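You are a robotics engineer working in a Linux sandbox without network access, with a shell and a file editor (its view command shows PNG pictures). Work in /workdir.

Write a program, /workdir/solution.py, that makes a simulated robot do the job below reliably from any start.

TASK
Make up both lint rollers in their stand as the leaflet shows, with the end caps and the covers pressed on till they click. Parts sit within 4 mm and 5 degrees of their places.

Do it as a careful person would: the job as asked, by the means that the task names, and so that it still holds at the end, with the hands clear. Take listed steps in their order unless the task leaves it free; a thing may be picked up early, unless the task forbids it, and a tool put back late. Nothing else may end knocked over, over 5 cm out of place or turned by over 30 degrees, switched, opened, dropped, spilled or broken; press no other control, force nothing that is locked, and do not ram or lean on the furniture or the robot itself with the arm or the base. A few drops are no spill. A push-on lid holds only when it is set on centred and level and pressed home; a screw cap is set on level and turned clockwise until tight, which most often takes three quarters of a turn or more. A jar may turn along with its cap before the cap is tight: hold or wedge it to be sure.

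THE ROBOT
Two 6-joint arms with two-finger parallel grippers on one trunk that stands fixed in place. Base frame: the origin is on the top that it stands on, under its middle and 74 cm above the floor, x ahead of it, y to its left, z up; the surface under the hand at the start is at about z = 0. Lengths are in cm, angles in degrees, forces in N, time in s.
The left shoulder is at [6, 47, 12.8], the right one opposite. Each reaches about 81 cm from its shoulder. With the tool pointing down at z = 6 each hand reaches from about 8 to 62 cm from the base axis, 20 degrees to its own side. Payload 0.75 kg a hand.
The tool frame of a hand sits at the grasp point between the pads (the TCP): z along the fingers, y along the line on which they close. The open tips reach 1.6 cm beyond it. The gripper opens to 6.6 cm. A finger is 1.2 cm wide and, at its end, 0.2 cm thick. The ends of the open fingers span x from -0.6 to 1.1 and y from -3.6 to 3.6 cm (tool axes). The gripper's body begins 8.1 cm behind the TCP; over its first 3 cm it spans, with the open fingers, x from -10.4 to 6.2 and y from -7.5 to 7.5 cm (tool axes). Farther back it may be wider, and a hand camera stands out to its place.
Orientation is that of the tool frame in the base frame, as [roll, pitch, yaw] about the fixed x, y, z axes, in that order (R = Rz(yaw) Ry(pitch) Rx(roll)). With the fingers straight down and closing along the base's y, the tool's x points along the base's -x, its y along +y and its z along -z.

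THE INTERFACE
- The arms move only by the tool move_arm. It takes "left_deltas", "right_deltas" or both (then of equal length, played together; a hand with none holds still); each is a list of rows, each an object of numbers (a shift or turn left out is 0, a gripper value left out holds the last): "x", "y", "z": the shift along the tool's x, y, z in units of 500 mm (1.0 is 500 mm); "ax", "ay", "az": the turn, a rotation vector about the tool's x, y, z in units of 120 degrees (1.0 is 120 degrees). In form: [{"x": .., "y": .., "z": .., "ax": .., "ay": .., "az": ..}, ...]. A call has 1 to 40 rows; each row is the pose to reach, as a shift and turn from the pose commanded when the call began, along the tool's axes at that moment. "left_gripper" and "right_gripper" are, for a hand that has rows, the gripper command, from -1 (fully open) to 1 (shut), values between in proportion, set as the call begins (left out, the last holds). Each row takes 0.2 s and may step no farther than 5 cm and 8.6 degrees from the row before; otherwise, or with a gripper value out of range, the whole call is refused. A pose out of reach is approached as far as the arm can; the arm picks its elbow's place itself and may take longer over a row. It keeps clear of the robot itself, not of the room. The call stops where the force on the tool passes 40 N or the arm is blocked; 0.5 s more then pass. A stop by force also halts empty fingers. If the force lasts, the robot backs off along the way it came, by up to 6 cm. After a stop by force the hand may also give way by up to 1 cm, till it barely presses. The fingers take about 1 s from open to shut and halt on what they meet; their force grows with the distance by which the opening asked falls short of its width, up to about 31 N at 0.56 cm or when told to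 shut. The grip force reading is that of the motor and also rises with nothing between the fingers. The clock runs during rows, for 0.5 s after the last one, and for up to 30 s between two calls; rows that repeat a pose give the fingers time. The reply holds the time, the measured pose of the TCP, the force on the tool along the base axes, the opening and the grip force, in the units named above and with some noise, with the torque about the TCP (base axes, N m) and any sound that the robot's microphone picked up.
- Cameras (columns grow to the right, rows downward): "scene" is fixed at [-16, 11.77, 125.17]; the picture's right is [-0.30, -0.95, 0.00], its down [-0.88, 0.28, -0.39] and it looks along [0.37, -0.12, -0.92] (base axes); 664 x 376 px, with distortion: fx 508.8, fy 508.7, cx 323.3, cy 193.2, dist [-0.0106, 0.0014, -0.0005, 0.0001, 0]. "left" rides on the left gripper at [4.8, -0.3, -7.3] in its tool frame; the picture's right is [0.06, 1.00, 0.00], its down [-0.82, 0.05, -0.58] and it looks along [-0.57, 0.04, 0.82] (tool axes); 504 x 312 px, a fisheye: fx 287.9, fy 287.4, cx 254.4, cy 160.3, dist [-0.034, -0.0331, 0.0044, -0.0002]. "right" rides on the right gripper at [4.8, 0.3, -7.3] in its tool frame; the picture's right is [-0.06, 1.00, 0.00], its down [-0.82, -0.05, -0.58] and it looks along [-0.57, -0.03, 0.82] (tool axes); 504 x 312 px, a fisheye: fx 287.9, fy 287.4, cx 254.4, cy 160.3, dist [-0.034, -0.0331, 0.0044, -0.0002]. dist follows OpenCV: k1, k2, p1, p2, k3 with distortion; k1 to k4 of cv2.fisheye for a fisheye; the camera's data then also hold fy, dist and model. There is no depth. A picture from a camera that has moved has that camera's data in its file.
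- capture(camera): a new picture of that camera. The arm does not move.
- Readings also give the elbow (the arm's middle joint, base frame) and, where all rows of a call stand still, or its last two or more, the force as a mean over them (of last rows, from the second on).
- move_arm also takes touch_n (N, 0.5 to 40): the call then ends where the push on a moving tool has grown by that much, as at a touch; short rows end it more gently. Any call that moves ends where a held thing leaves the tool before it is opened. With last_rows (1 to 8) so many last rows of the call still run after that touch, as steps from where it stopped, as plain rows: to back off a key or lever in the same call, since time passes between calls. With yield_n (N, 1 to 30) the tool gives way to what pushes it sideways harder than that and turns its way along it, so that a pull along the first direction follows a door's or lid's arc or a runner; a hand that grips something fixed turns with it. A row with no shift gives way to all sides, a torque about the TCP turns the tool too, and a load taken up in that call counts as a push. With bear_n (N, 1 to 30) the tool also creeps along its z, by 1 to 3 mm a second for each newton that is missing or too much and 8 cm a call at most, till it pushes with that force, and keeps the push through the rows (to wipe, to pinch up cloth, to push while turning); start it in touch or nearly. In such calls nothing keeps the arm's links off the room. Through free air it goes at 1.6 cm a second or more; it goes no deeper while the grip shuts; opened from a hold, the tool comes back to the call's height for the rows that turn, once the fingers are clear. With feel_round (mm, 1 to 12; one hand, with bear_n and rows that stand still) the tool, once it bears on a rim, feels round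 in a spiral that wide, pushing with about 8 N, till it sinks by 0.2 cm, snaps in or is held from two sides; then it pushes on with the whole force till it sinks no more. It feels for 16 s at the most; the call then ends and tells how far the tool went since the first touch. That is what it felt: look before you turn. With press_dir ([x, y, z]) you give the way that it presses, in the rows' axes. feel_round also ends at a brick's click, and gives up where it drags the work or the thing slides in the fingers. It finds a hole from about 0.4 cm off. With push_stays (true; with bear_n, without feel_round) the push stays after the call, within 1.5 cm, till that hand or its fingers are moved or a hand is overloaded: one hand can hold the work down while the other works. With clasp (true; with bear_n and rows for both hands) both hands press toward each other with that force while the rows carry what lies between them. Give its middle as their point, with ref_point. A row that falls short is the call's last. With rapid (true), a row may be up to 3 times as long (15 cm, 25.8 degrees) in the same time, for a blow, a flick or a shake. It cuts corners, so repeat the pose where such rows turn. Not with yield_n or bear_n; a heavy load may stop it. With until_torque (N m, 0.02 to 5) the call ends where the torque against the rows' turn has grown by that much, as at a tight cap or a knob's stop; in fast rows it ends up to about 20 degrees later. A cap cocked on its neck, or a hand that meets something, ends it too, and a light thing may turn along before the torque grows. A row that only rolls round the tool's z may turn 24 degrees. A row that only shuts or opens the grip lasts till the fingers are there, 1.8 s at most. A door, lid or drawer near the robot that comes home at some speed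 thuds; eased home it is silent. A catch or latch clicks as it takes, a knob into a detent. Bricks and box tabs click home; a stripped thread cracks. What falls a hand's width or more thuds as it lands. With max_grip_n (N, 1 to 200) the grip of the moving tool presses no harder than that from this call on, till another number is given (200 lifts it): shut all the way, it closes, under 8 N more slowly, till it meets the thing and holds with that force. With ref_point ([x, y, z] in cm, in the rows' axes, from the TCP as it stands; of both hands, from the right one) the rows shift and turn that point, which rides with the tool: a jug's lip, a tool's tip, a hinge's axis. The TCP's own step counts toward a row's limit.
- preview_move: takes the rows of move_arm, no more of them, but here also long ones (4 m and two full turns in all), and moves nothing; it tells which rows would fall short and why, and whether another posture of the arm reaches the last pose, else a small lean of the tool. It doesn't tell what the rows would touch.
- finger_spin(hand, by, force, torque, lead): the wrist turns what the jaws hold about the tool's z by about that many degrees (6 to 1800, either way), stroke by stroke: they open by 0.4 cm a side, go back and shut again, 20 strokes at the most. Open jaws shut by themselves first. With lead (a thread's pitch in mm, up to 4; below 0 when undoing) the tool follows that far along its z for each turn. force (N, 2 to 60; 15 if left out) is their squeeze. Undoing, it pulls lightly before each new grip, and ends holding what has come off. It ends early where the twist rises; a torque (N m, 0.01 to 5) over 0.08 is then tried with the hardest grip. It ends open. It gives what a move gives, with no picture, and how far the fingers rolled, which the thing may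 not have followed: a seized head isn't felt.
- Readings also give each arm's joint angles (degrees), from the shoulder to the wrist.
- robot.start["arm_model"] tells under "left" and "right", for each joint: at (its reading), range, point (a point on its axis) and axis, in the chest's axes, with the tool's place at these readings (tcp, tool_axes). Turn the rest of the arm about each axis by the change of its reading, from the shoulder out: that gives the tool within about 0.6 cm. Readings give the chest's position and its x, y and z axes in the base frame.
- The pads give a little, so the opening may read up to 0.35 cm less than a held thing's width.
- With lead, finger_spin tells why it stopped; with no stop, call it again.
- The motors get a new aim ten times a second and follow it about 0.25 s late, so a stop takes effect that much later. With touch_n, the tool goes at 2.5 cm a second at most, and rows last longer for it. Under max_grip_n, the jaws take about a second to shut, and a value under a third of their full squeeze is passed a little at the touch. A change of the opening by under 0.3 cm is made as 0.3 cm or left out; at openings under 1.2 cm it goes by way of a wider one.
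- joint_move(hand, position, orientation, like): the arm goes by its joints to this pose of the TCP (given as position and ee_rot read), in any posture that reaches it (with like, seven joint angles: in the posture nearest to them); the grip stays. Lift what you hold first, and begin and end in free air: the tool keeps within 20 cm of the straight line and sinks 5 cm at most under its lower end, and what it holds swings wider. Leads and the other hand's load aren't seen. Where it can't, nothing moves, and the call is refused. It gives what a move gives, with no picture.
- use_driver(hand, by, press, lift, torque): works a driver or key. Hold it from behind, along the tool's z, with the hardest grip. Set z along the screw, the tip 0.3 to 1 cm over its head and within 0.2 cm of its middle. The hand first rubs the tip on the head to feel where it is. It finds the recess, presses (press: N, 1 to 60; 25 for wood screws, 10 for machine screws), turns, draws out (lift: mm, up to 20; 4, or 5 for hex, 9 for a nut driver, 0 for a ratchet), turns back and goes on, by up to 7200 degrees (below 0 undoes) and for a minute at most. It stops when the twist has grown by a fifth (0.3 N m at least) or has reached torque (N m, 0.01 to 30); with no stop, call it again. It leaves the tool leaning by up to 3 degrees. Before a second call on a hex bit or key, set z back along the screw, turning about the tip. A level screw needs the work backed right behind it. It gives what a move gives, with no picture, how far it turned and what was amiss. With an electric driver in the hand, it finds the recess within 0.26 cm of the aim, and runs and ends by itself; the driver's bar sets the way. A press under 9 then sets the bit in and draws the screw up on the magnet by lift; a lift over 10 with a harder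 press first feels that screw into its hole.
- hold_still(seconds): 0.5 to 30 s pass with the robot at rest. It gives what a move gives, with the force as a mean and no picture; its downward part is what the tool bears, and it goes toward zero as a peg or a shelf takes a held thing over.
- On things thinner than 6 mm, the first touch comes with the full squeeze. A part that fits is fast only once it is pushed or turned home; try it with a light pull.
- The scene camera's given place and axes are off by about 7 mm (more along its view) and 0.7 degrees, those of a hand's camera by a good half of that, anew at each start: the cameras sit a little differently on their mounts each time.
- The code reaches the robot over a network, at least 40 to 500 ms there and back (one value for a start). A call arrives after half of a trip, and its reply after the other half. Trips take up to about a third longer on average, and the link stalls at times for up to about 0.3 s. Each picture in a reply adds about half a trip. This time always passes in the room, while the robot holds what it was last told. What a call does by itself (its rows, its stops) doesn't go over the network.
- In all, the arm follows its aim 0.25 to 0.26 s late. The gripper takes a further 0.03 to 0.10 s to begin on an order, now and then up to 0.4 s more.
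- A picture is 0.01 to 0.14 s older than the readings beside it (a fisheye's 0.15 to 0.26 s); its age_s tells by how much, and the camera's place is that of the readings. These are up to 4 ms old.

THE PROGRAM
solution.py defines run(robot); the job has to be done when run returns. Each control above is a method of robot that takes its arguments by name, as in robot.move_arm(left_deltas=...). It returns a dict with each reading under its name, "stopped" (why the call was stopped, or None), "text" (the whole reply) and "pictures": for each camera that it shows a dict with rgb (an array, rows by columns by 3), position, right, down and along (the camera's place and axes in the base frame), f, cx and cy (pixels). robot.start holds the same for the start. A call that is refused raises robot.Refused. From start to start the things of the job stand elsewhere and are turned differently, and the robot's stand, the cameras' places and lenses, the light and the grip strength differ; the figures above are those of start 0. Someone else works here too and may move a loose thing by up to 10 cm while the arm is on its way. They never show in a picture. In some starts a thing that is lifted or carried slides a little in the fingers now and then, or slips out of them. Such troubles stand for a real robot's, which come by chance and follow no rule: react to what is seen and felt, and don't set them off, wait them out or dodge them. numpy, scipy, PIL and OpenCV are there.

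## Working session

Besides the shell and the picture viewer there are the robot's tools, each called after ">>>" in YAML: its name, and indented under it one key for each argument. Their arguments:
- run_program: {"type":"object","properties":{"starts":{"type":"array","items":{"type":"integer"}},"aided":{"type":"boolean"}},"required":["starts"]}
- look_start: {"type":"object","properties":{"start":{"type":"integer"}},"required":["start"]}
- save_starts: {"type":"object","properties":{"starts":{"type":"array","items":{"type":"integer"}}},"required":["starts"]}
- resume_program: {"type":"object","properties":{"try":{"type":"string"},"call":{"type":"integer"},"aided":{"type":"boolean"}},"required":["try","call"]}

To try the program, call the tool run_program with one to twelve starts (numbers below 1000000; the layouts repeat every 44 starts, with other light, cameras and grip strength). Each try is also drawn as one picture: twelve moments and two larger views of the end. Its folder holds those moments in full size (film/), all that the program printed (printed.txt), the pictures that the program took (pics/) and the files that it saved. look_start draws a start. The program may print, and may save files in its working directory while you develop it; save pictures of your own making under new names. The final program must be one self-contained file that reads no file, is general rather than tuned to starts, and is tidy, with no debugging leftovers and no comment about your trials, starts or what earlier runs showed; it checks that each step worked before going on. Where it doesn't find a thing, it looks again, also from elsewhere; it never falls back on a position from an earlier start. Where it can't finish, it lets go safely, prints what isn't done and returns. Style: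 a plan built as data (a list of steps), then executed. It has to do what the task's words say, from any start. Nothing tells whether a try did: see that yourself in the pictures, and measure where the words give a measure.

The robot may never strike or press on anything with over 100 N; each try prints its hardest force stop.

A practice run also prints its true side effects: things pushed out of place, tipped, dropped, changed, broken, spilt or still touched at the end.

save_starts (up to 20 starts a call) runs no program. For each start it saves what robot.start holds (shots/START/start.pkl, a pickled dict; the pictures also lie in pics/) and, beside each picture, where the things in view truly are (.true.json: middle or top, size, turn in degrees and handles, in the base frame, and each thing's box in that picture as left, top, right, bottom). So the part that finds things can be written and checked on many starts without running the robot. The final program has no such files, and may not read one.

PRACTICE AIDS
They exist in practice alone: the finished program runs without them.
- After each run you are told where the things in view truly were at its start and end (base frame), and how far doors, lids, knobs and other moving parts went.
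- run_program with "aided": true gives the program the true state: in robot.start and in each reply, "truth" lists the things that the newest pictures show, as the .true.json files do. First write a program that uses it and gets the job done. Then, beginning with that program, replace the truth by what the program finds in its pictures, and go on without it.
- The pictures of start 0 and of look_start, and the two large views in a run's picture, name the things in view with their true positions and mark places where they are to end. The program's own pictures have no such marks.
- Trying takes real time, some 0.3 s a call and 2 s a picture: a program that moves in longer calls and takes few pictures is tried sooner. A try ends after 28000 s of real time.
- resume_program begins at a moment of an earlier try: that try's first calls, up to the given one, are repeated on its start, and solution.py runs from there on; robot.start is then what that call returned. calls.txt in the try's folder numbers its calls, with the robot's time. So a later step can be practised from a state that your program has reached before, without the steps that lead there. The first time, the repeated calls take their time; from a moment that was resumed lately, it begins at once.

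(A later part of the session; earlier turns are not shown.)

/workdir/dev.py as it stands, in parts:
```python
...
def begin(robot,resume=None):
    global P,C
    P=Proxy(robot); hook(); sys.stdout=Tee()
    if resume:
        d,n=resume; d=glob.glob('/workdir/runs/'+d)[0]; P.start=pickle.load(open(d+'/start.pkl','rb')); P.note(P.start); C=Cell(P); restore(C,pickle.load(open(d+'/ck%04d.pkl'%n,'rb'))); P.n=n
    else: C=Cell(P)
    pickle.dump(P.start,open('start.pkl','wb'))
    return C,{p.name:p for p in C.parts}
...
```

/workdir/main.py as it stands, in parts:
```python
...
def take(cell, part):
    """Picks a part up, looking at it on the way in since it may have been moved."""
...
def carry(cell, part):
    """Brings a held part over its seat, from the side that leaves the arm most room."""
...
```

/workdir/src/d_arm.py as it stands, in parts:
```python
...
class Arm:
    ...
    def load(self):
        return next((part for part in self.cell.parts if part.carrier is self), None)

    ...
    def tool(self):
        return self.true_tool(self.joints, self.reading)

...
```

```bash
cd /workdir && sed -n '/begin set the small cap/,/begin press the small cap/p' runs/023_start71/log.txt | grep -v refused | cut -c1-170 | grep -v "slide creep"; echo; sed -n '/begin set the small cap/,/begin press the small cap/p' runs/023_start62/log.txt | grep -v refused | cut -c1-170
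```

```text
== #453 t=555 begin set the small cap in its place
  grasp left h 1.9 pitch 65 cam over tool z [-0.23 -0.2  -0.95] open 4.6 0.2 s
  #460 fit small cap 0.65 moved 0.06 cm 0.2 deg true [37.5, 0.6, 1.6] tilt 0 (#460) err [ 0.11 -0.09 -0.  ] mis 
  #461 slide reach [-0.76 -0.78 -3.45] left [-0.1   0.02 -0.05] 0.5 deg F [ 2.4 -1.5  3.5] w 4.61
  #463 fit small cap 0.74 moved 0.05 cm 0.1 deg true [37.5, 0.6, 1.6] tilt 0 (#463) err [ 0.13 -0.06  0.04] mis 
  #470 slide take [0. 0. 7.] left [ 0.05 -0.08  1.01] 1.1 deg F [-2.2  3.  -4.3] w 2.54
  #486 inhand small cap shift [ 0.08 -0.02 -0.23] turn [-2.5   7.05 -1.16]
  #486 fit small cap 0.61 moved 0.05 cm 0.6 deg true [30.1, -5.8, 24.6] tilt 8 (#486) err [ 0.04 -0.03  0.13] mis [0.09 4.16 6.87]
  #486 fit small handle 0.60 moved 0.07 cm 0.2 deg true [30.2, -5.8, 11.3] tilt 0 (#486) err [-0.04 -0.07 -0.03] mis [0.11 0.   0.24]
  #486 fit small roll 0.71 moved 0.11 cm 0.2 deg true [30.2, -5.9, 15.6] tilt 0 (#486) err [-0.01  0.02  0.  ] mis [0.05 0.03 0.  ]
Could not set the small cap in its place: the small cap cannot be put in as it is held.
== #486 t=596 begin set the small cap in its place
Could not set the small cap in its place: the small cap cannot be put in as it is held.
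  #509 slide let_go [1.65 1.4  6.66] left [0.02 0.03 0.96] 0.7 deg F [-0.8  0.8 -4.2] w 4.64
== #509 t=625 begin set the small cap in its place
  #527 identify 3 views 0 s
     small cap [38.61  0.62  1.63] axis [-0.04 -0.05  1.  ] true [37.5, 0.6, 1.6] tilt 0 (#527) err [ 0.04 -0.13  0.11]
  grasp right h 2.0 pitch 55 cam under tool z [-0.41  0.41 -0.82] open 4.6 0.2 s
  #534 fit small cap 0.57 moved 0.08 cm 0.2 deg true [37.5, 0.6, 1.6] tilt 0 (#534) err [ 0.03 -0.11  0.04] mis 
  #535 slide reach [-1.51  1.55 -3.04] left [0.   0.01 0.  ] 0.4 deg F [3.  1.1 4.2] w 4.61
  #537 fit small cap 0.62 moved 0.11 cm 0.2 deg true [37.5, 0.6, 1.6] tilt 0 (#537) err [-0.06 -0.13 -0.03] mis 
  #542 slide close_work [0.   0.   8.92] left [0.09 0.09 2.26] 2.0 deg F [-8.1 -8.7 -3.9] w 4.61
Could not set the small cap in its place: the small cap is not where it was.
== #542 t=665 begin set the small cap in its place
  #556 identify 3 views 0 s
     small cap [38.58  0.63  1.67] axis [-0.05 -0.11  0.99] true [37.5, 0.6, 1.6] tilt 0 (#556) err [ 0.02 -0.12  0.14]
  grasp left h 1.8 pitch 55 cam over tool z [-0.33 -0.35 -0.88] open 4.6 0.2 s
  #560 fit small cap 0.49 moved 0.09 cm 0.2 deg true [37.5, 0.6, 1.6] tilt 0 (#560) err [ 0.1  -0.07  0.12] mis 
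  #561 slide reach [-1.14 -1.28 -3.06] left [-0.03 -0.04 -0.14] 0.2 deg F [ 1.6 -1.8  4.1] w 4.61
  #563 fit small cap 0.55 moved 0.02 cm 0.2 deg true [37.5, 0.6, 1.6] tilt 0 (#563) err [ 0.1  -0.06  0.12] mis 
  #569 slide take [0. 0. 7.] left [-0.06  0.02  0.64] 0.7 deg F [-0.3 -0.9 -5.4] w 2.5
  #589 inhand small cap shift [ 0.04 -0.02 -0.21] turn [2.45 0.75 1.72]
  #589 fit small cap 0.67 moved 0.03 cm 3.8 deg true [30.1, -5.7, 24.2] tilt 6 (#589) err [-0.15  0.02  0.09] mis [0.22 3.77 4.66]
  #589 fit small handle 0.57 moved 0.06 cm 0.5 deg true [30.1, -5.8, 11.3] tilt 0 (#589) err [ 0.02 -0.06 -0.08] mis [ 0.1  -0.05  0.51]
  #589 fit small roll 0.63 moved 0.07 cm 0.5 deg true [30.2, -5.9, 15.6] tilt 0 (#589) err [-0.11  0.   -0.03] mis [0.03 0.04 0.  ]
  #590 slide reach [ 0.14 -0.18 -1.71] left [ 0.03  0.07 -0.21] 0.5 deg F [ 0.2 -4.2  5.7] w 2.5
  #599 slide let_go [-3.33  1.49  5.97] left [-0.02  0.13  0.39] 0.7 deg F [-0.2 -1.1 -6.6] w 4.61
  #605 fit small cap 0.66 moved 0.05 cm 1.3 deg true [30.2, -5.8, 20.6] tilt 0 (#605) err [-0.09 -0.04  0.02] mis [ 0.04 -0.09  1.21]
  #605 fit small handle 0.59 moved 0.13 cm 0.1 deg true [30.1, -5.8, 11.3] tilt 0 (#605) err [ 0.01 -0.04  0.1 ] mis [0.01 0.13 0.14]
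  #605 fit small roll 0.32 moved 0.16 cm 0.1 deg true [30.2, -5.9, 15.6] tilt 0 (#605) err [-0.07  0.01  0.12] mis [0.04 0.02 0.  ]
== #605 t=740 begin press the small cap on till it clicks

== #435 t=701 begin set the small cap in its place
  grasp left h 2.1 pitch 65 cam under tool z [ 0.07 -0.17 -0.98] open 3.4999999999999996 0.1 s
  #443 fit small cap 0.45 moved 0.16 cm 5.2 deg true [49.1, 15.0, 1.4] tilt 32 (#443) err [-0.12 -0.12 -0.18] mis 
  #444 slide reach [ 0.31 -0.59 -3.45] left [-0.06  0.03 -0.21] 0.6 deg F [ 0.5 -1.6  4.4] w 3.51
  #446 fit small cap 0.37 moved 0.08 cm 0.1 deg true [49.1, 15.0, 1.4] tilt 32 (#446) err [-0.06 -0.06 -0.18] mis 
  #447 slide creep [ 0.04 -0.1  -0.9 ] left [ 0.09 -0.15  0.25] 0.6 deg F [-4.6  3.   2.1] w 3.51
  #448 slide creep [ 0.1  -0.25 -0.87] left [ 0.01 -0.09  0.01] 0.4 deg F [-5.8  5.   1. ] w 3.51
  #449 slide creep [ 0.08 -0.25 -0.87] left [-0.22  0.13 -0.16] 0.7 deg F [ 1.8 -0.7  4.4] w 3.51
  #450 slide creep [-0.08 -0.09 -0.81] left [-0.09  0.04 -0.31] 0.9 deg F [ 4.  -0.4  6.2] w 3.47
  #451 slide creep [-0.1   0.03 -0.31] left [-0.08 -0.01 -0.15] 0.2 deg F [-9.7  9.   3. ] w 3.47
  #452 slide creep [-0.09  0.02 -0.15] left [-0.11 -0.02 -0.1 ] 0.1 deg F [-10.    8.    3.1] w 3.47
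  #453 slide reach [-0.17  0.01 -0.11] left [-0.11 -0.24  0.18] 0.3 deg F [13.7 -3.9  4.2] w 3.47
  #454 slide reach [-0.11 -0.24  0.18] left [-0.06 -0.27  0.17] 0.6 deg F [ 0.  4. -3.] w 3.47
  #455 slide reach [-0.06 -0.27  0.17] left [-0.12  0.03 -0.22] 0.4 deg F [-1.   5.  -2.5] w 3.47
  #456 slide reach [-0.12  0.03 -0.22] left [-0.09 -0.14  0.06] 0.4 deg F [13.7 -3.8  1.3] w 3.43
  #457 slide reach [-0.09 -0.14  0.06] left [-0.07 -0.11  0.05] 0.3 deg F [ 0.2  6.8 -0.5] w 3.43
  #459 slide take [0. 0. 7.] left [0.46 0.26 0.85] 1.0 deg F [-0.8  0.2 -5.9] w 2.5
  #476 inhand small cap shift [ 0.39  0.07 -0.19] turn [ -7.35 -59.95   2.16]
  #476 fit small cap 0.66 moved 0.01 cm 0.9 deg true [29.6, -0.7, 23.8] tilt 59 (#476) err [0.03 0.01 0.08] mis [ 0.24  3.76 60.58]
  #476 fit small handle 0.53 moved 0.06 cm 0.1 deg true [30.1, -0.8, 11.3] tilt 0 (#476) err [-0.02  0.01 -0.08] mis [ 0.05 -0.05  0.1 ]
  #476 fit small roll 0.71 moved 0.06 cm 0.1 deg true [30.1, -0.8, 15.6] tilt 0 (#476) err [ 0.04  0.   -0.03] mis [0.06 0.05 0.  ]
  #493 inhand small cap shift [ 0.06 -0.14 -0.  ] turn [5.13 0.36 3.59]
  #493 fit small cap 0.71 moved 0.04 cm 1.3 deg true [30.1, -0.7, 24.1] tilt 5 (#493) err [-0.12  0.01  0.1 ] mis [0.12 3.65 5.43]
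  #493 fit small handle 0.34 moved 0.06 cm 0.7 deg true [30.1, -0.8, 11.3] tilt 0 (#493) err [-0.03  0.01 -0.04] mis [ 0.07 -0.01  0.72]
  #493 fit small roll 0.72 moved 0.10 cm 0.7 deg true [30.1, -0.8, 15.6] tilt 0 (#493) err [-0.06  0.05 -0.02] mis [0.03 0.02 0.  ]
  #509 inhand small cap shift [-0.01 -0.04 -0.12] turn [ 2.66 -4.19  1.98]
  #509 fit small cap 0.68 moved 0.04 cm 0.4 deg true [30.0, -0.8, 24.3] tilt 1 (#509) err [-0.11 -0.01  0.14] mis [0.19 3.9  5.3 ]
  #509 fit small handle 0.53 moved 0.06 cm 0.4 deg true [30.1, -0.8, 11.3] tilt 0 (#509) err [-0.02  0.02 -0.06] mis [ 0.02 -0.03  0.39]
  #509 fit small roll 0.49 moved 0.08 cm 0.4 deg true [30.1, -0.8, 15.6] tilt 0 (#509) err [ 0.    0.04 -0.05] mis [0.04 0.01 0.  ]
  #526 inhand small cap shift [-0.03  0.01  0.12] turn [1.12 3.52 1.15]
  #526 fit small cap 0.61 moved 0.08 cm 2.0 deg true [30.0, -0.8, 23.8] tilt 6 (#526) err [-0.14  0.07  0.07] mis [0.05 3.35 2.3 ]
  #526 fit small handle 0.37 moved 0.13 cm 1.4 deg true [30.1, -0.8, 11.3] tilt 0 (#526) err [ 0.12 -0.03 -0.08] mis [ 0.34 -0.05  1.41]
  #526 fit small roll 0.65 moved 0.11 cm 1.4 deg true [30.1, -0.8, 15.6] tilt 0 (#526) err [-0.03  0.06 -0.08] mis [0.07 0.01 0.  ]
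  #527 slide reach [ 0.12 -0.01 -1.3 ] left [-0.   -0.05 -0.44] 0.8 deg F [-1.3  2.7  1.4] w 2.5
  #528 slide reach [-0.   -0.05 -0.44] left [-0.04 -0.03  0.09] 0.2 deg F [-3.4 13.1 -4.6] w 2.5
  #529 slide creep [-0.01 -0.02 -0.4 ] left [0.01 0.06 0.07] 0.3 deg F [ 0.7 -4.5  3.6] w 2.5
  #530 slide creep [ 0.01  0.03 -0.4 ] left [-0.05 -0.03 -0.03] 0.1 deg F [ 1.5 -9.   3.5] w 2.5
  #531 slide creep [-0.02 -0.01 -0.4 ] left [-0.03  0.    0.24] 0.2 deg F [  2.8 -10.6   3.8] w 2.5
  #532 slide creep [-0.02 -0.   -0.38] left [-0.04 -0.05 -0.22] 0.2 deg F [ 2.9 -9.5  3.3] w 2.5
  #533 slide creep [-0.03 -0.03 -0.22] left [-0.09  0.07 -0.12] 0.6 deg F [  3.8 -10.5   6.9] w 2.5
  #535 slide let_go [-4.06  1.5   5.5 ] left [0.07 0.1  0.31] 0.2 deg F [ 1.5 -0.8 -5.9] w 4.6
  #540 fit small cap 0.68 moved 0.10 cm 0.3 deg true [30.1, -0.8, 20.6] tilt 0 (#540) err [-0.06 -0.01  0.05] mis [0.01 0.05 0.12]
  #540 fit small handle 0.51 moved 0.05 cm 0.2 deg true [30.1, -0.8, 11.3] tilt 0 (#540) err [-0.03 -0.02  0.01] mis [0.03 0.04 0.19]
  #540 fit small roll 0.67 moved 0.05 cm 0.2 deg true [30.1, -0.8, 15.6] tilt 0 (#540) err [-0.03 -0.01  0.01] mis [ 0.02 -0.    0.  ]
== #540 t=877 begin press the small cap on till it clicks
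```

```bash
cd /workdir && for s in 60 67 68; do echo "#### $s"; grep -B22 -A12 "did not go on" runs/023_start$s/log.txt | grep -v refused | cut -c1-170; done
```

```text
#### 60
  #526 slide reach [ 0.11  0.01 -0.44] left [-0.01 -0.06  0.01] 0.2 deg F [1.2 0.9 4.4] w 5.12
  #527 slide creep [-0.01 -0.04 -0.4 ] left [-0.07  0.04 -0.06] 0.2 deg F [0.2 0.8 4.5] w 5.12
  #528 slide creep [-0.04  0.01 -0.4 ] left [0.05 0.01 0.08] 0.3 deg F [0.6 2.7 4.7] w 5.12
  #529 slide creep [ 0.01  0.01 -0.4 ] left [0.03 0.04 0.12] 0.4 deg F [0.2 2.9 3.6] w 5.12
  #530 slide creep [ 0.02  0.03 -0.4 ] left [-0.02  0.02 -0.06] 0.3 deg F [0.3 1.8 4.4] w 5.12
  #531 slide creep [-0.01  0.02 -0.4 ] left [ 0.   -0.01 -0.21] 0.2 deg F [0.1 1.  3.5] w 5.12
  #532 slide creep [-0.   0.  -0.4] left [-0.02 -0.01  0.09] 0.3 deg F [-0.1  1.7  4.2] w 5.12
  #533 slide creep [-0.01 -0.01 -0.4 ] left [-0.03  0.06  0.01] 0.4 deg F [-0.2  1.5  4.5] w 5.12
  #534 slide creep [-0.02  0.03 -0.4 ] left [-0.02 -0.05  0.01] 0.2 deg F [0.7 1.2 3.4] w 5.12
  #535 slide creep [-0.02 -0.02 -0.4 ] left [-0.02 -0.06  0.08] 0.2 deg F [0.9 1.5 3.3] w 5.12
  #536 slide creep [-0.02 -0.04 -0.4 ] left [0.03 0.02 0.18] 0.3 deg F [0.2 3.2 3.2] w 5.12
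  #537 slide creep [ 0.01 -0.01 -0.4 ] left [ 0.02  0.   -0.12] 0.4 deg F [0.8 2.1 3.8] w 5.12
  #538 slide creep [ 0.02 -0.   -0.16] left [ 0.01  0.   -0.05] 0.2 deg F [0.1 1.4 2.9] w 5.12
  #539 slide creep [ 0.01  0.   -1.  ] left [ 0.02  0.09 -0.19] 0.2 deg F [0.2 2.3 4.2] w 5.12
  #540 slide creep [ 0.02  0.06 -1.  ] left [-0.02 -0.11  0.03] 0.4 deg F [0.4 0.6 2.8] w 5.12
  #541 slide creep [-0.01 -0.05 -1.  ] left [0.05 0.05 0.06] 0.2 deg F [-0.4  1.6  3.7] w 5.12
  #542 slide creep [ 0.02  0.01 -1.  ] left [-0.02 -0.07 -0.04] 0.1 deg F [-0.7  3.2  4.1] w 5.12
  #543 slide creep [-0.   -0.04 -1.  ] left [0.02 0.   0.  ] 0.4 deg F [0.8 1.5 3.4] w 5.12
  #544 slide creep [ 0.01 -0.01 -1.  ] left [0.03 0.07 0.05] 0.2 deg F [-0.2  2.4  4. ] w 5.12
  #545 slide creep [ 0.02  0.04 -1.  ] left [-0.08 -0.05 -0.16] 0.4 deg F [0.2 1.8 4.1] w 5.12
  #546 slide creep [-0.04 -0.02 -1.  ] left [ 0.03  0.04 -0.52] 0.8 deg F [-0.1  1.3  6.8] w 5.12
  #547 slide close_work [ 0.    0.   12.38] left [-0.04 -0.22  1.09] 1.3 deg F [ 0.5 -0.7 -5.3] w 5.12
Could not set the large cover in its place: the large cover did not go on.
== #547 t=708 begin set the large cover in its place
  #562 inhand large cover shift [-1.57  0.07  0.52] turn [ 0.14 -1.62  0.45]
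  #562 fit large cover 0.49 moved 0.05 cm 0.2 deg true [30.2, 3.7, 31.6] tilt 1 (#562) err [-0.05 -0.07 -0.12] mis [ 0.06 14.11  1.75]
  #562 fit large handle 0.42 moved 0.16 cm 0.1 deg true [30.1, 3.8, 12.3] tilt 0 (#562) err [-0.08 -0.12 -0.1 ] mis [ 0.14 -0.07  0.07]
  #562 fit large roll 0.62 moved 0.15 cm 0.1 deg true [30.1, 3.8, 16.6] tilt 0 (#562) err [-0.05 -0.13 -0.09] mis [0.03 0.01 0.  ]
  #562 fit large cap 0.51 moved 0.16 cm 0.1 deg true [30.1, 3.8, 22.5] tilt 0 (#562) err [-0.07 -0.12 -0.01] mis [ 0.01 -0.01  0.  ]
  #563 slide reach [-0.26  0.07 -0.5 ] left [-0.06  0.07 -0.06] 0.3 deg F [1.7 3.3 3.1] w 5.12
  #564 slide creep [-0.04  0.04 -0.4 ] left [ 0.07 -0.15  0.35] 0.2 deg F [-0.1  1.8  3.3] w 5.12
  #565 slide creep [ 0.03 -0.07 -0.4 ] left [-0.   -0.05  0.01] 0.4 deg F [0.6 7.2 2. ] w 5.12
  #566 slide creep [ 0.01 -0.06 -0.4 ] left [ 0.05 -0.02  0.05] 0.3 deg F [ 2.  13.1  2.4] w 5.12
  #567 slide creep [ 0.04 -0.03 -0.4 ] left [-0.05  0.    0.14] 0.3 deg F [ 1.5 12.3  3. ] w 5.12
  #568 slide creep [-0.02 -0.01 -0.4 ] left [-0.07  0.04 -0.25] 0.6 deg F [1.  6.  3.4] w 5.12
#### 67
  #184 fit small handle 0.36 moved 0.64 cm 0.2 deg true [31.3, 15.9, 4.2] tilt 90 (#184) err [-3.37  0.02 -0.07] mis 
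  #185 slide reach [-0.94 -0.08 -3.26] left [-0.05  0.07 -0.16] 0.4 deg F [ 0.5 -1.1  4.1] w 4.01
  #187 fit small handle 0.58 moved 0.05 cm 0.1 deg true [31.3, 15.9, 4.2] tilt 90 (#187) err [-0.02  0.01 -0.08] mis 
  #188 slide creep [-0.2   0.03 -0.88] left [ 0.06 -0.03 -0.03] 0.2 deg F [ 2.2 -1.1  3.7] w 4.01
  #189 slide creep [-0.18 -0.01 -0.88] left [-0.08 -0.01  0.03] 0.1 deg F [ 2.1 -0.6  3.2] w 4.01
  #190 slide creep [-0.26 -0.01 -0.86] left [-0.11 -0.03 -0.03] 0.1 deg F [ 2.3 -0.7  4.4] w 4.01
  #191 slide creep [-0.3  -0.02 -0.85] left [ 0.08 -0.05 -0.07] 0.3 deg F [ 1.9 -0.5  3.3] w 4.01
  #192 slide creep [-0.01 -0.04 -0.13] left [ 0.02 -0.05  0.18] 0.2 deg F [-0.8  0.6  2.8] w 4.01
  #193 slide reach [ 0.04 -0.07  0.17] left [-0.15  0.1  -0.18] 0.4 deg F [-8.2  7.  -0.6] w 4.01
  #194 slide reach [-0.15  0.1  -0.18] left [0.11 0.1  0.04] 0.1 deg F [ 2.6 -3.8  1.2] w 4.01
  #195 slide reach [0.11 0.1  0.04] left [ 0.1  -0.1   0.21] 0.3 deg F [ 3.3 -3.1  0.3] w 4.01
  #196 slide reach [ 0.1  -0.1   0.21] left [-0.03 -0.05 -0.03] 0.1 deg F [-1.6  1.1 -4.4] w 4.01
  #198 slide take [0. 0. 7.] left [ 0.1  -0.06  0.29] 0.4 deg F [-0.5  0.  -6.5] w 1.81
  #215 inhand small handle shift [ 0.09 -0.01  0.07] turn [ 0.06  0.19 -0.24]
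  #215 fit small handle 0.60 moved 0.02 cm 0.1 deg true [30.1, -5.8, 17.1] tilt 1 (#215) err [-0.03 -0.05 -0.07] mis [0.19 5.76 1.26]
  #215 fit stand 0.73 moved 0.05 cm 0.1 deg
  #216 slide reach [ 0.02  0.1  -0.84] left [0.1  0.03 0.06] 0.3 deg F [ 4.8 -5.2 -0.6] w 1.81
  #217 slide creep [ 0.06  0.02 -0.4 ] left [-0.02 -0.05 -0.16] 0.2 deg F [ 6.3 -6.1  1.9] w 1.81
  #218 slide creep [ 0.01 -0.02 -0.4 ] left [-0.02 -0.   -0.36] 0.5 deg F [ 0.7 -0.6  1.9] w 1.81
  #219 slide creep [-0.01 -0.01 -0.4 ] left [-0.06 -0.01 -0.03] 0.3 deg F [-10.5  10.4  -1.3] w 1.81
  #220 slide creep [-0.04 -0.01 -0.4 ] left [-0.04 -0.02 -0.3 ] 0.5 deg F [1.3 1.3 2.1] w 1.81
  #221 slide close_work [0.   0.   1.25] left [-0.04  0.08  0.7 ] 0.8 deg F [ 3.1 -2.4 -4.8] w 1.81
Could not set the small handle in its place: the small handle did not go on.
== #221 t=300 begin set the small handle in its place
  #238 inhand small handle shift [ 0.03  0.02 -0.05] turn [-0.03 -0.16  0.1 ]
  #238 fit small handle 0.60 moved 0.02 cm 0.0 deg true [30.3, -5.8, 18.0] tilt 0 (#238) err [-0.07 -0.02 -0.02] mis [0.19 6.71 0.36]
  #238 fit stand 0.73 moved 0.05 cm 0.2 deg
  #239 slide reach [-0.11 -0.02 -1.79] left [ 0.01 -0.09 -0.09] 0.3 deg F [ 1.8 -1.5  3.1] w 1.81
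  #240 slide creep [ 0.01 -0.06 -0.4 ] left [ 0.05 -0.08  0.05] 0.1 deg F [ 1.9 -1.2  3. ] w 1.81
  #241 slide creep [ 0.03 -0.07 -0.4 ] left [-0.01  0.01  0.38] 0.7 deg F [-11.8  11.6  -1. ] w 1.81
  #242 slide creep [ 0.01 -0.02 -0.4 ] left [-0.04  0.04 -0.18] 0.1 deg F [-6.2  7.6  0.2] w 1.81
  #243 slide creep [-0.02  0.02 -0.4 ] left [-0.08  0.12  0.15] 0.4 deg F [ 6.3 -3.4  4.7] w 1.81
  #244 slide creep [-0.05  0.08 -0.4 ] left [0.03 0.   0.17] 0.4 deg F [ 6.  -3.8  2.5] w 1.81
  #245 slide creep [-0.    0.03 -0.4 ] left [ 0.05  0.05 -0.18] 0.4 deg F [-8.9  8.5  0.3] w 1.81
  #246 slide creep [ 0.03  0.04 -0.4 ] left [ 0.04 -0.02 -0.2 ] 0.5 deg F [-3.7  3.5  0.7] w 1.81
#### 68
  #265 slide creep [ 0.03 -0.02 -0.4 ] left [0.01 0.07 0.08] 0.4 deg F [-0.8 -0.9  3.9] w 3.96
  #266 slide creep [ 0.02  0.03 -0.4 ] left [-0.02 -0.01  0.01] 0.1 deg F [-1.3 -1.2  3.7] w 3.96
  #267 slide creep [ 0.    0.01 -0.4 ] left [-0.04 -0.03 -0.08] 0.2 deg F [1.1 0.7 4. ] w 3.96
  #268 slide creep [-0.02 -0.01 -0.4 ] left [-0.02  0.01 -0.02] 0.1 deg F [ 0.6 -0.3  1.9] w 3.96
  #269 slide creep [-0.02  0.   -0.4 ] left [ 0.07 -0.   -0.04] 0.1 deg F [-0.4  1.2  3.6] w 3.96
  #270 slide creep [ 0.03 -0.   -0.4 ] left [ 0.02 -0.02  0.  ] 0.1 deg F [-1.2 -0.3  3.7] w 3.96
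  #271 slide creep [ 0.03 -0.01 -0.4 ] left [-0.   -0.01  0.  ] 0.1 deg F [-2.7 -0.8  4. ] w 3.96
  #272 slide creep [ 0.01 -0.01 -0.4 ] left [-0.04  0.04  0.01] 0.4 deg F [0.1 0.2 3.5] w 3.96
  #273 slide creep [-0.01  0.02 -0.4 ] left [-0.02 -0.05  0.02] 0.1 deg F [ 1.3 -0.1  2.8] w 3.96
  #274 slide creep [-0.02 -0.02 -0.4 ] left [-0.02  0.04 -0.01] 0.1 deg F [1.  0.7 3.2] w 3.96
  #275 slide creep [-0.01  0.01 -0.4 ] left [ 0.02 -0.    0.04] 0.1 deg F [ 0.  -0.1  3.2] w 3.96
  #276 slide creep [ 0.01  0.   -0.24] left [-0.03  0.04 -0.02] 0.5 deg F [-0.2 -0.6  3.3] w 3.96
  #277 slide creep [-0.    0.03 -1.  ] left [ 0.04 -0.08 -0.03] 0.3 deg F [-0.9  0.   4.1] w 3.96
  #278 slide creep [ 0.03 -0.04 -1.  ] left [ 0.06 -0.02  0.01] 0.4 deg F [ 1.  -0.3  3.3] w 3.96
  #279 slide creep [ 0.05 -0.03 -1.  ] left [ 0.03  0.08 -0.07] 0.5 deg F [0.3 0.1 3.5] w 3.96
  #280 slide creep [ 0.04  0.04 -1.  ] left [-0.02  0.02  0.09] 0.1 deg F [ 1.1 -0.6  4.3] w 3.96
  #281 slide creep [ 0.01  0.03 -1.  ] left [ 0.02 -0.03 -0.05] 0.3 deg F [ 0.7 -0.6  3.8] w 4.0
  #282 slide creep [ 0.02 -0.   -1.  ] left [-0.01  0.02 -0.05] 0.3 deg F [ 1.4 -0.4  4. ] w 4.03
  #283 slide creep [ 0.01  0.01 -1.  ] left [-0.03  0.03  0.01] 0.1 deg F [0.5 0.3 5. ] w 4.03
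  #284 slide creep [-0.01  0.02 -0.56] left [-0.05  0.03 -0.51] 0.8 deg F [1.5 0.1 8.5] w 4.03
  #285 slide creep [-0.03  0.03 -0.51] left [-0.06  0.05 -0.47] 1.1 deg F [ 1.6  0.9 10.2] w 4.03
  #286 slide close_work [ 0.    0.   12.14] left [0.13 0.22 0.98] 1.4 deg F [ 1.3 -2.  -6.3] w 4.03
Could not set the large roll in its place: the large roll did not go on.
== #286 t=345 begin set the large roll in its place
  #300 inhand large roll shift [ 0.49  0.04 -0.1 ] turn [ 1.12 -4.48 -1.75]
  #300 fit large roll 0.78 moved 0.13 cm 4.9 deg true [30.0, 14.1, 30.5] tilt 1 (#300) err [-0.2  -0.06  0.  ] mis [ 0.27 14.02  2.14]
  #300 fit large handle 0.55 moved 0.19 cm 0.9 deg true [30.1, 13.8, 12.3] tilt 1 (#300) err [-0.16  0.05 -0.12] mis [ 0.22 -0.09  0.89]
  #301 slide reach [ 0.   -0.54 -1.82] left [0.   0.1  0.45] 0.9 deg F [1.2 1.5 2.3] w 4.03
  #302 slide reach [0.   0.1  0.45] left [0.04 0.   0.03] 0.2 deg F [ 1.5 -1.1 -5.2] w 4.03
  #303 slide creep [ 0.03  0.01 -0.4 ] left [-0.01 -0.09 -0.22] 0.6 deg F [ 0.6 -1.9  3.2] w 4.03
  #304 slide creep [ 0.01 -0.05 -0.4 ] left [0.01 0.12 0.22] 0.4 deg F [-0.8 -0.3  2.8] w 4.03
  #305 slide creep [ 0.01  0.06 -0.4 ] left [-0.01  0.06 -0.  ] 0.3 deg F [-1.6  0.3  2.8] w 4.03
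  #306 slide creep [ 0.    0.06 -0.4 ] left [-0.07 -0.05  0.08] 0.2 deg F [-1.4 -0.9  3.6] w 4.03
  #307 slide creep [-0.04 -0.   -0.4 ] left [-0.02 -0.02 -0.06] 0.1 deg F [ 1.1 -0.5  2.9] w 4.03
  #308 slide creep [-0.03 -0.01 -0.4 ] left [ 0.08  0.02 -0.04] 0.1 deg F [ 0.8 -0.3  4.2] w 4.03
```

```bash
cd /workdir && grep -A8 "#537 fit" runs/023_start71/log.txt | cut -c1-170; echo; sed -n '/begin set the large roll/,/begin set the small roll/p' runs/023_start64/log.txt | grep -v refused | cut -c1-170 | head -24; grep -A9 "identify" runs/023_start64/log.txt | head -12;  grep -A9 "identify" runs/023_start71/log.txt | head -24
```

```text
  #537 fit small cap 0.62 moved 0.11 cm 0.2 deg true [37.5, 0.6, 1.6] tilt 0 (#537) err [-0.06 -0.13 -0.03] mis 
  #538 slide creep [-0.4   0.36 -0.72] left [0.02 0.08 0.22] 0.4 deg F [-9.2 -9.2  1.1] w 4.61
  #539 slide creep [-0.41  0.45 -0.67] left [-0.05 -0.04 -0.24] 0.3 deg F [2.7 2.4 2.9] w 4.61
  #540 slide creep [-0.37  0.33 -0.75] left [-0.16 -0.17 -0.34] 0.7 deg F [9.6 8.  9. ] w 4.55
  #541 slide creep [-0.39  0.18 -0.81] left [-0.07 -0.16 -0.78] 0.6 deg F [ 9.3  8.7 13.9] w 4.54
  #542 slide close_work [0.   0.   8.92] left [0.09 0.09 2.26] 2.0 deg F [-8.1 -8.7 -3.9] w 4.61
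Could not set the small cap in its place: the small cap is not where it was.
== #542 t=665 begin set the small cap in its place
  #556 identify 3 views 0 s

== #225 t=304 begin set the large roll in its place
  grasp right h 7.9 pitch 15 cam under tool z [ 0.95  0.17 -0.25] open 6.199999999999999 0.2 s
  #236 fit large roll 0.39 moved 1.50 cm 0.2 deg true [18.4, -15.3, 5.8] tilt 0 (#236) err [-1.5  -0.08 -0.07] mis 
  #237 slide reach [ 1.97  0.65 -0.6 ] left [-0.12 -0.05 -0.24] 0.5 deg F [-3.1  2.6  3.6] w 6.19
  #239 fit large roll 0.41 moved 0.65 cm 0.3 deg true [18.4, -15.3, 5.8] tilt 0 (#239) err [-0.88  0.01 -0.24] mis 
  #240 slide creep [ 0.83  0.13 -0.37] left [ 0.11 -0.03 -0.02] 0.1 deg F [-2.5  2.4  3.9] w 6.19
  #241 slide creep [ 0.85  0.11 -0.27] left [ 0.   -0.05 -0.04] 0.1 deg F [-2.2  2.8  2.5] w 6.19
  #242 slide creep [ 0.86  0.11 -0.27] left [-0.01  0.06  0.04] 0.1 deg F [-2.1  2.7  4.5] w 6.19
  #243 slide creep [ 0.86  0.17 -0.22] left [0.01 0.04 0.06] 0.1 deg F [-1.6  1.1  3.9] w 6.19
  #244 slide creep [ 0.49  0.12 -0.09] left [ 0.02 -0.05  0.03] 0.1 deg F [-1.3  0.8  3.5] w 6.19
  #246 slide take [0. 0. 7.] left [-0.07  0.13 -0.16] 0.5 deg F [ 0.9 -2.1 -7.2] w 4.02
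  #263 inhand large roll shift [-0.71  0.03  0.81] turn [ 0.19  1.3  -0.71]
  #263 fit large roll 0.76 moved 0.05 cm 0.1 deg true [30.9, 4.4, 31.0] tilt 1 (#263) err [-0.03  0.04  0.04] mis [ 0.92 14.53  1.56]
  #263 fit large handle 0.63 moved 0.08 cm 0.4 deg true [30.1, 3.8, 12.3] tilt 0 (#263) err [ 0.03 -0.04 -0.09] mis [ 0.12 -0.06  0.39]
  #264 slide reach [-0.89 -0.67 -2.37] left [ 0.05 -0.02  0.19] 0.2 deg F [ 1.5 12.7  1.6] w 4.02
  #265 slide creep [ 0.04 -0.01 -0.4 ] left [ 0.11  0.03 -0.04] 0.3 deg F [1.  6.9 2.1] w 4.02
  #266 slide creep [ 0.08  0.01 -0.4 ] left [ 0.03  0.06 -0.17] 0.3 deg F [-0.4  2.7  3.7] w 4.02
  #267 slide creep [ 0.05  0.04 -0.4 ] left [-0.06  0.01 -0.09] 0.3 deg F [0.8 2.4 3.5] w 4.02
  #268 slide creep [-0.01  0.02 -0.4 ] left [-0.02  0.   -0.  ] 0.2 deg F [1.2 2.1 4.1] w 4.02
  #269 slide creep [-0.02  0.01 -0.4 ] left [-0.03  0.04  0.05] 0.3 deg F [0.3 2.  3.9] w 4.02
  #270 slide creep [-0.02  0.03 -0.4 ] left [ 0.01 -0.   -0.08] 0.4 deg F [-0.2  1.4  3.3] w 4.02
  #271 slide creep [ 0.    0.01 -0.4 ] left [-0.   -0.04 -0.02] 0.2 deg F [-0.2  0.7  2.7] w 4.02
  #272 slide creep [-0.   -0.02 -0.4 ] left [ 0.02  0.07 -0.02] 0.3 deg F [-0.4  2.5  3.6] w 4.02
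  #273 slide creep [ 0.01  0.03 -0.4 ] left [0.01 0.   0.04] 0.2 deg F [-1.   2.1  3.8] w 4.02
  #122 identify 26 views 38 s
     large handle [32.19 26.19  4.05] axis [1.   0.01 0.  ] true [32.3, 26.0, 4.2] tilt 90 (#122) err [-0.08 -0.04 -0.15]
     large roll [ 18.65 -15.2    5.7 ] axis [-0.01 -0.    1.  ] true [18.4, -15.3, 5.8] tilt 0 (#122) err [-0.02 -0.03 -0.1 ]
     large cap [40.72  6.66  1.58] axis [0.02 0.   1.  ] true [40.6, 6.4, 1.6] tilt 0 (#122) err [ 0.   -0.02 -0.02]
     large cover [ 35.38 -19.9    3.37] axis [-0.67  0.74 -0.01] true [35.1, -20.1, 3.4] tilt 90 (#122) err [-0.03 -0.05 -0.03]
     small handle [31.29 16.17  4.15] axis [1.   0.01 0.  ] true [31.3, 15.9, 4.2] tilt 90 (#122) err [-0.06  0.05 -0.05]
     small roll [ 19.51 -29.99   4.78] axis [0. 0. 1.] true [19.1, -30.1, 4.8] tilt 0 (#122) err [ 0.02 -0.02 -0.02]
     small cap [45.76 -9.61  1.62] axis [-0.04  0.02  1.  ] true [45.5, -9.9, 1.6] tilt 0 (#122) err [ 0.02 -0.03  0.02]
     small cover [ 47.27 -26.07   2.95] axis [ 0.91  0.41 -0.01] true [46.8, -26.3, 2.9] tilt 90 (#122) err [ 0.12 -0.1   0.05]
== #122 t=154 begin set the large handle in its place
--
  #528 identify 3 views 1 s
  #120 identify 26 views 28 s
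     large handle [33.22 26.    4.1 ] axis [1.   0.01 0.  ] true [32.3, 25.9, 4.2] tilt 90 (#120) err [-0.05  0.04 -0.1 ]
     large roll MISSING
     large cap [40.65  9.59  1.61] axis [ 0.04 -0.01  1.  ] true [39.6, 9.5, 1.6] tilt 0 (#120) err [ 0.   -0.01  0.01]
     large cover [ 42.   -14.74   3.34] axis [-0.88  0.48 -0.02] true [40.8, -14.8, 3.4] tilt 90 (#120) err [ 0.04 -0.04 -0.06]
     small handle [32.3  15.98  4.11] axis [ 1.  0. -0.] true [31.3, 15.9, 4.2] tilt 90 (#120) err [-0.02  0.03 -0.09]
     small roll [ 27.61 -24.76   4.71] axis [-0. -0.  1.] true [26.4, -24.7, 4.8] tilt 0 (#120) err [ 0.01 -0.1  -0.09]
     small cap [38.62  0.67  1.5 ] axis [-0.14 -0.02  0.99] true [37.5, 0.6, 1.6] tilt 0 (#120) err [ 0.03 -0.01 -0.1 ]
     small cover [ 19.51 -14.76   2.89] axis [ 0.98  0.21 -0.  ] true [18.4, -14.7, 2.9] tilt 90 (#120) err [-0.05 -0.06 -0.01]
  #133 identify 29 views 6 s
     large roll [ 33.6  -34.31   5.74] axis [-0.  0.  1.] true [32.3, -34.2, 5.8] tilt 0 (#133) err [ 0.05 -0.17 -0.06]
== #133 t=164 begin set the large handle in its place
  grasp left h 12.9 pitch 15 cam under tool z [-0.26 -0.   -0.97] open 4.640000000000001 0.1 s
  #140 fit large handle 0.63 moved 0.03 cm 0.3 deg true [32.3, 25.9, 4.2] tilt 90 (#140) err [-0.07  0.05 -0.1 ] mis 
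  #140 fit large handle 0.29 moved 0.04 cm 0.1 deg true [32.3, 25.9, 4.2] tilt 90 (#140) err [ 1.92  0.05 -0.09] mis 
  #140 fit large handle 0.53 moved 1.40 cm 0.3 deg true [32.3, 25.9, 4.2] tilt 90 (#140) err [-0.65  0.05 -0.09] mis 
  #140 fit large handle 0.19 moved 0.03 cm 0.2 deg true [32.3, 25.9, 4.2] tilt 90 (#140) err [ 3.97  0.06 -0.09] mis 
  #140 fit large handle 0.50 moved 1.36 cm 0.2 deg true [32.3, 25.9, 4.2] tilt 90 (#140) err [-2.69  0.06 -0.1 ] mis 
  #141 slide reach [-0.9  -0.1  -3.12] left [-0.02 -0.01 -0.01] 0.1 deg F [ 2.  -0.9  4.3] w 4.61
--
  #527 identify 3 views 0 s
     small cap [38.61  0.62  1.63] axis [-0.04 -0.05  1.  ] true [37.5, 0.6, 1.6] tilt 0 (#527) err [ 0.04 -0.13  0.11]
  grasp right h 2.0 pitch 55 cam under tool z [-0.41  0.41 -0.82] open 4.6 0.2 s
  #534 fit small cap 0.57 moved 0.08 cm 0.2 deg true [37.5, 0.6, 1.6] tilt 0 (#534) err [ 0.03 -0.11  0.04] mis 
```

```bash
cd /workdir && cat mv.py; python3 mv.py 023_start64:236 023_start64:239 023_start62:443 023_start62:446
```

```text
import sys,cv2,numpy as np,glob
T=[]
for a in sys.argv[1:]:
    d,n=a.split(':'); im=cv2.imread(glob.glob(f'runs/{d}')[0]+f'/fit{int(n):04d}.jpg')
    for i in range(im.shape[1]//1008):
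        t=cv2.resize(im[:,i*1008:i*1008+1008],None,fx=.62,fy=.62,interpolation=cv2.INTER_AREA); cv2.putText(t,a[-12:],(4,16),0,.55,(0,255,255),1); T.append(t)
c=3 if len(T)>4 else 2
while len(T)%c: T.append(T[0]*0)
cv2.imwrite('my/a.png',np.vstack([np.hstack(T[i:i+c]) for i in range(0,len(T),c)]))
```

View /workdir/my/a.png

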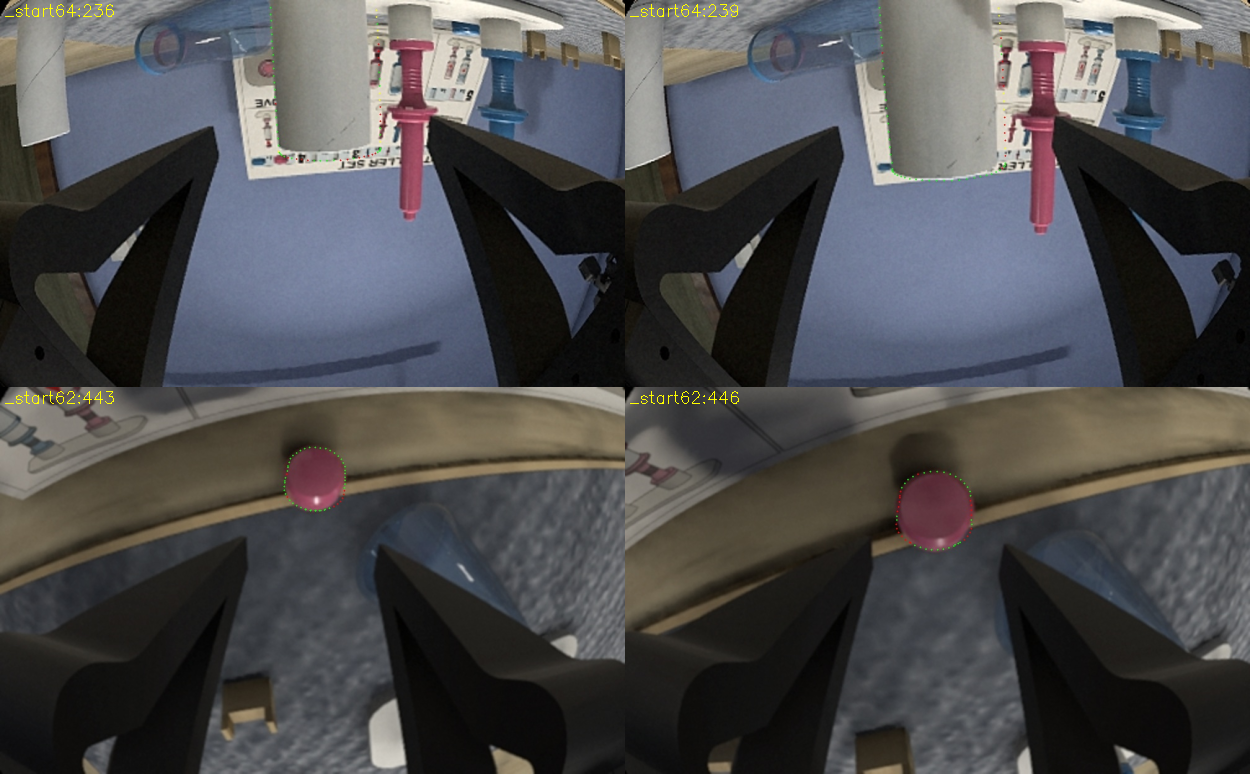

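```bash
cd /workdir && cat > t30.py <<'E'
import pickle,glob,sys,numpy as np,re
for d in sorted(glob.glob('runs/'+sys.argv[1])):
    last={}; steps=[(int(m.group(1)),m.group(2)) for m in re.finditer(r'== #(\d+) t=\d+ begin (.*)',open(d+'/log.txt').read())]
    print(d)
    for f in sorted(glob.glob(d+'/fit*.pkl')+glob.glob(d+'/id*.pkl'),key=lambda f:f[-8:]):
        D=pickle.load(open(f,'rb'))
        for k,t in D['truth'].items():
            if 'lint' in k or t['centre'][2]>7: continue
            if k in last and np.linalg.norm(np.array(t['centre'])-last[k]['centre'])>.6:
                print('  ',k,last[k]['centre'],last[k]['yaw'],'#%d'%last[k]['n'],'->',t['centre'],t['yaw'],'#%d'%t['n'],[s[:24]+'@%d'%n for n,s in steps if n<t['n']][-1])
            last[k]=t
E
python3 t30.py '023*'
```

```text
runs/023_start60
runs/023_start61
   large roller cover [36.1, -21.3, 3.4] -170.0 #131 -> [35.3, -17.1, 3.4] 101.0 #156 set the large handle in @123
   small roller cover [25.6, -28.0, 2.9] -142.0 #131 -> [23.7, -27.9, 2.9] 177.0 #156 set the large handle in @123
runs/023_start62
   small roller cover [42.2, -24.2, 2.9] 163.0 #136 -> [42.0, -22.3, 2.9] 97.0 #156 set the large handle in @128
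runs/023_start63
runs/023_start64
   large roller cover [35.1, -20.1, 3.4] -135.0 #130 -> [31.9, -22.9, 3.4] -138.0 #152 set the large handle in @122
runs/023_start65
   large roller cover [47.4, -11.8, 3.4] 95.0 #126 -> [45.0, -11.7, 3.4] 179.0 #148 set the large handle in @119
   small roller cover [34.9, -30.3, 2.9] 175.0 #126 -> [35.6, -28.6, 2.9] 68.0 #148 set the large handle in @119
runs/023_start67
   large roller cover [36.3, -20.9, 3.4] -26.0 #135 -> [38.0, -16.9, 3.4] 67.0 #156 set the large handle in @125
   small roller cover [43.2, -33.7, 2.9] -165.0 #135 -> [41.9, -32.3, 2.9] 133.0 #156 set the large handle in @125
runs/023_start68
   large roller cover [44.7, 19.0, 3.4] 88.0 #132 -> [50.4, 18.4, 2.6] -1.0 #151 set the large handle in @124
   small roller cover [26.4, -11.4, 2.9] 149.0 #132 -> [27.8, -10.2, 2.9] 41.0 #151 set the large handle in @124
runs/023_start69
runs/023_start70
   large roller cover [39.2, -22.2, 3.4] -150.0 #134 -> [36.9, -18.7, 3.4] 123.0 #157 set the large handle in @124
runs/023_start71
   large roller cover [40.8, -14.8, 3.4] -31.0 #143 -> [43.0, -10.7, 3.4] 62.0 #166 set the large handle in @133
runs/023_start72
   large roller cover [42.7, 7.0, 3.4] 69.0 #127 -> [39.6, 8.6, 3.4] 152.0 #148 set the large handle in @119
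   small roller cover [45.8, -23.8, 2.9] -148.0 #127 -> [44.2, -22.7, 2.9] 147.0 #148 set the large handle in @119
```

```bash
cd /workdir && sed -n 124,160p runs/023_start67/calls.txt | tr '\n' ';'; cat > solution.py <<'E'
import sys; sys.path.insert(0,'/workdir')
import dev,pickle
from dev import *
def run(robot):
    c,N=dev.begin(robot,('023_start67',125)); 
    call=c.call
    def traced(control,**k):
        r=call(control,**k); T={t['name']:t for t in robot.capture(camera='scene')['truth']}
        print('LEFT',control,'t %.1f'%r['t'],c.arms[0].tool[:3,3],c.arms[1].tool[:3,3],c.arms[0].opening,[(T[n]['centre'],T[n]['yaw']) for n in('large roller cover','small roller cover','lint roller board') if n in T])
        return r
    c.call=traced
    p=N['large handle']; take(c,p); carry(c,p)
    for i in range(3): c.call('hold_still',seconds=3)
E
```

```text
124 160.5 s hold_still;125 160.7 s capture;126 172.4 s move_arm;127 174.1 s joint_move;128 175.8 s joint_move;129 177.5 s joint_move;130 179.2 s joint_move;131 180.4 s hold_still;132 180.6 s capture;133 182.8 s move_arm;134 184.0 s hold_still;135 184.2 s capture;136 185.6 s move_arm;137 186.9 s move_arm;138 188.2 s move_arm;139 189.5 s move_arm;140 191.4 s move_arm;141 193.9 s move_arm;142 196.3 s joint_move;143 197.9 s joint_move;144 200.9 s joint_move;145 203.0 s joint_move;146 204.2 s joint_move;147 205.4 s hold_still;148 205.6 s capture;149 208.0 s joint_move;150 209.8 s joint_move;151 211.8 s joint_move;152 212.8 s joint_move;153 214.0 s hold_still;154 214.2 s capture;155 215.5 s hold_still;156 215.7 s capture;157 218.2 s move_arm;158 219.3 s move_arm;159 220.4 s move_arm;160 221.5 s move_arm;
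```

>>> resume_program:
  try: "023_start67"
  call: 125
  aided: true

```text
start 67: the program ran to its end; ended at 204 s after 40 calls; force stops 0; side effects: lint large handle is still touched; picture: runs/025_start67/film.png
truly, at the start (base frame, cm): large roller handle middle [32.3, 25.9, 4.2], turned -90.0 degrees; large sticky roll middle [31.0, -34.1, 5.8], turned -111.0 degrees; small roller handle middle [31.3, 15.9, 4.2], turned -90.0 degrees; small sticky roll middle [17.1, -32.8, 4.8], turned 66.0 degrees; large end cap middle [46.3, 19.4, 1.6], turned 120.0 degrees; large roller cover middle [36.3, -20.9, 3.4], turned -26.0 degrees; small end cap middle [40.3, 2.8, 1.6], turned -31.0 degrees; small roller cover middle [43.2, -33.7, 2.9], turned -165.0 degrees; lint roller stand middle [29.5, -1.0, 3.3], turned -90.0 degrees; lint roller board middle [32.5, -1.0, 2.2], turned -90.0 degrees; lint roller leaflet middle [62.0, -1.0, 13.3], turned -90.0 degrees
truly, at the end (base frame, cm): large roller handle middle [30.1, 3.9, 19.0], turned -111.0 degrees; large sticky roll middle [31.0, -34.1, 5.8], turned -111.0 degrees; small roller handle middle [31.3, 15.9, 4.2], turned -90.0 degrees; small sticky roll middle [17.1, -32.8, 4.8], turned 66.0 degrees; large end cap middle [46.3, 19.4, 1.6], turned 120.0 degrees; large roller cover middle [38.0, -16.9, 3.4], turned 67.0 degrees; small end cap middle [40.3, 2.8, 1.6], turned -31.0 degrees; small roller cover middle [41.9, -32.3, 2.9], turned 133.0 degrees; lint roller stand middle [29.5, -1.0, 3.3], turned -90.0 degrees; lint roller board middle [32.5, -1.0, 2.2], turned -90.0 degrees; lint roller leaflet middle [62.0, -1.0, 13.3], turned -90.0 degrees
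t 167.9 [35.56 28.17 13.26] [ 31.65 -45.64  32.05] 4.6 [([36.3, -20.9, 3.4], -26.0), ([43.2, -33.7, 2.9], -165.0), ([32.5, -1.0, 2.2], -90.0)]
LEFT joint_move t 169.9 [35.79 26.48 11.48] [ 31.64 -45.64  32.06] 4.6 [([36.3, -20.9, 3.4], -26.0), ([43.2, -33.7, 2.9], -165.0), ([32.5, -1.0, 2.2], -90.0)]
LEFT hold_still t 171.4 [35.78 26.41 11.49] [ 31.63 -45.64  32.07] 4.6 [([36.3, -20.9, 3.4], -26.0), ([43.2, -33.7, 2.9], -165.0), ([32.5, -1.0, 2.2], -90.0)]
LEFT move_arm t 174.1 [34.95 26.26  8.33] [ 31.63 -45.66  32.08] 4.6 [([36.3, -20.9, 3.4], -26.0), ([43.2, -33.7, 2.9], -165.0), ([32.5, -1.0, 2.2], -90.0)]
LEFT hold_still t 175.6 [34.9  26.28  8.25] [ 31.63 -45.66  32.08] 4.6 [([36.3, -20.9, 3.4], -26.0), ([43.2, -33.7, 2.9], -165.0), ([32.5, -1.0, 2.2], -90.0)]
LEFT move_arm t 177.5 [34.66 26.37  7.47] [ 31.62 -45.66  32.09] 4.6 [([36.3, -20.9, 3.4], -26.0), ([43.2, -33.7, 2.9], -165.0), ([32.5, -1.0, 2.2], -90.0)]
LEFT move_arm t 179.1 [34.43 26.27  6.57] [ 31.62 -45.66  32.1 ] 4.6 [([36.3, -20.9, 3.4], -26.0), ([43.2, -33.7, 2.9], -165.0), ([32.5, -1.0, 2.2], -90.0)]
LEFT move_arm t 180.7 [34.26 26.33  5.71] [ 31.61 -45.66  32.1 ] 4.6 [([36.3, -20.9, 3.4], -26.0), ([43.2, -33.7, 2.9], -165.0), ([32.5, -1.0, 2.2], -90.0)]
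LEFT move_arm t 182.3 [33.98 26.27  4.82] [ 31.61 -45.66  32.11] 4.6 [([36.3, -20.9, 3.4], -26.0), ([43.2, -33.7, 2.9], -165.0), ([32.5, -1.0, 2.2], -90.0)]
LEFT move_arm t 184.5 [33.86 26.26  4.6 ] [ 31.6  -45.66  32.11] 2.5 [([36.3, -20.8, 3.4], 67.0), ([42.9, -33.3, 2.9], 133.0), ([32.5, -1.0, 2.2], -90.0)]
LEFT move_arm t 187.3 [33.92 26.35 11.61] [ 31.6  -45.66  32.12] 2.5 [([38.0, -16.9, 3.4], 67.0), ([41.9, -32.3, 2.9], 133.0), ([32.5, -1.0, 2.2], -90.0)]
LEFT joint_move t 189.9 [31.63 17.26 37.9 ] [ 31.59 -45.66  32.13] 2.5 [([38.0, -16.9, 3.4], 67.0), ([41.9, -32.3, 2.9], 133.0), ([32.5, -1.0, 2.2], -90.0)]
LEFT joint_move t 191.9 [29.29  4.64 21.18] [ 31.59 -45.66  32.13] 2.5 [([38.0, -16.9, 3.4], 67.0), ([41.9, -32.3, 2.9], 133.0), ([32.5, -1.0, 2.2], -90.0)]
LEFT hold_still t 195.8 [29.25  4.6  21.03] [ 31.57 -45.65  32.12] 2.5 [([38.0, -16.9, 3.4], 67.0), ([41.9, -32.3, 2.9], 133.0), ([32.5, -1.0, 2.2], -90.0)]
LEFT hold_still t 199.8 [29.21  4.62 20.95] [ 31.56 -45.65  32.13] 2.5 [([38.0, -16.9, 3.4], 67.0), ([41.9, -32.3, 2.9], 133.0), ([32.5, -1.0, 2.2], -90.0)]
LEFT hold_still t 203.8 [29.21  4.6  20.88] [ 31.56 -45.65  32.14] 2.5 [([38.0, -16.9, 3.4], 67.0), ([41.9, -32.3, 2.9], 133.0), ([32.5, -1.0, 2.2], -90.0)]
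```

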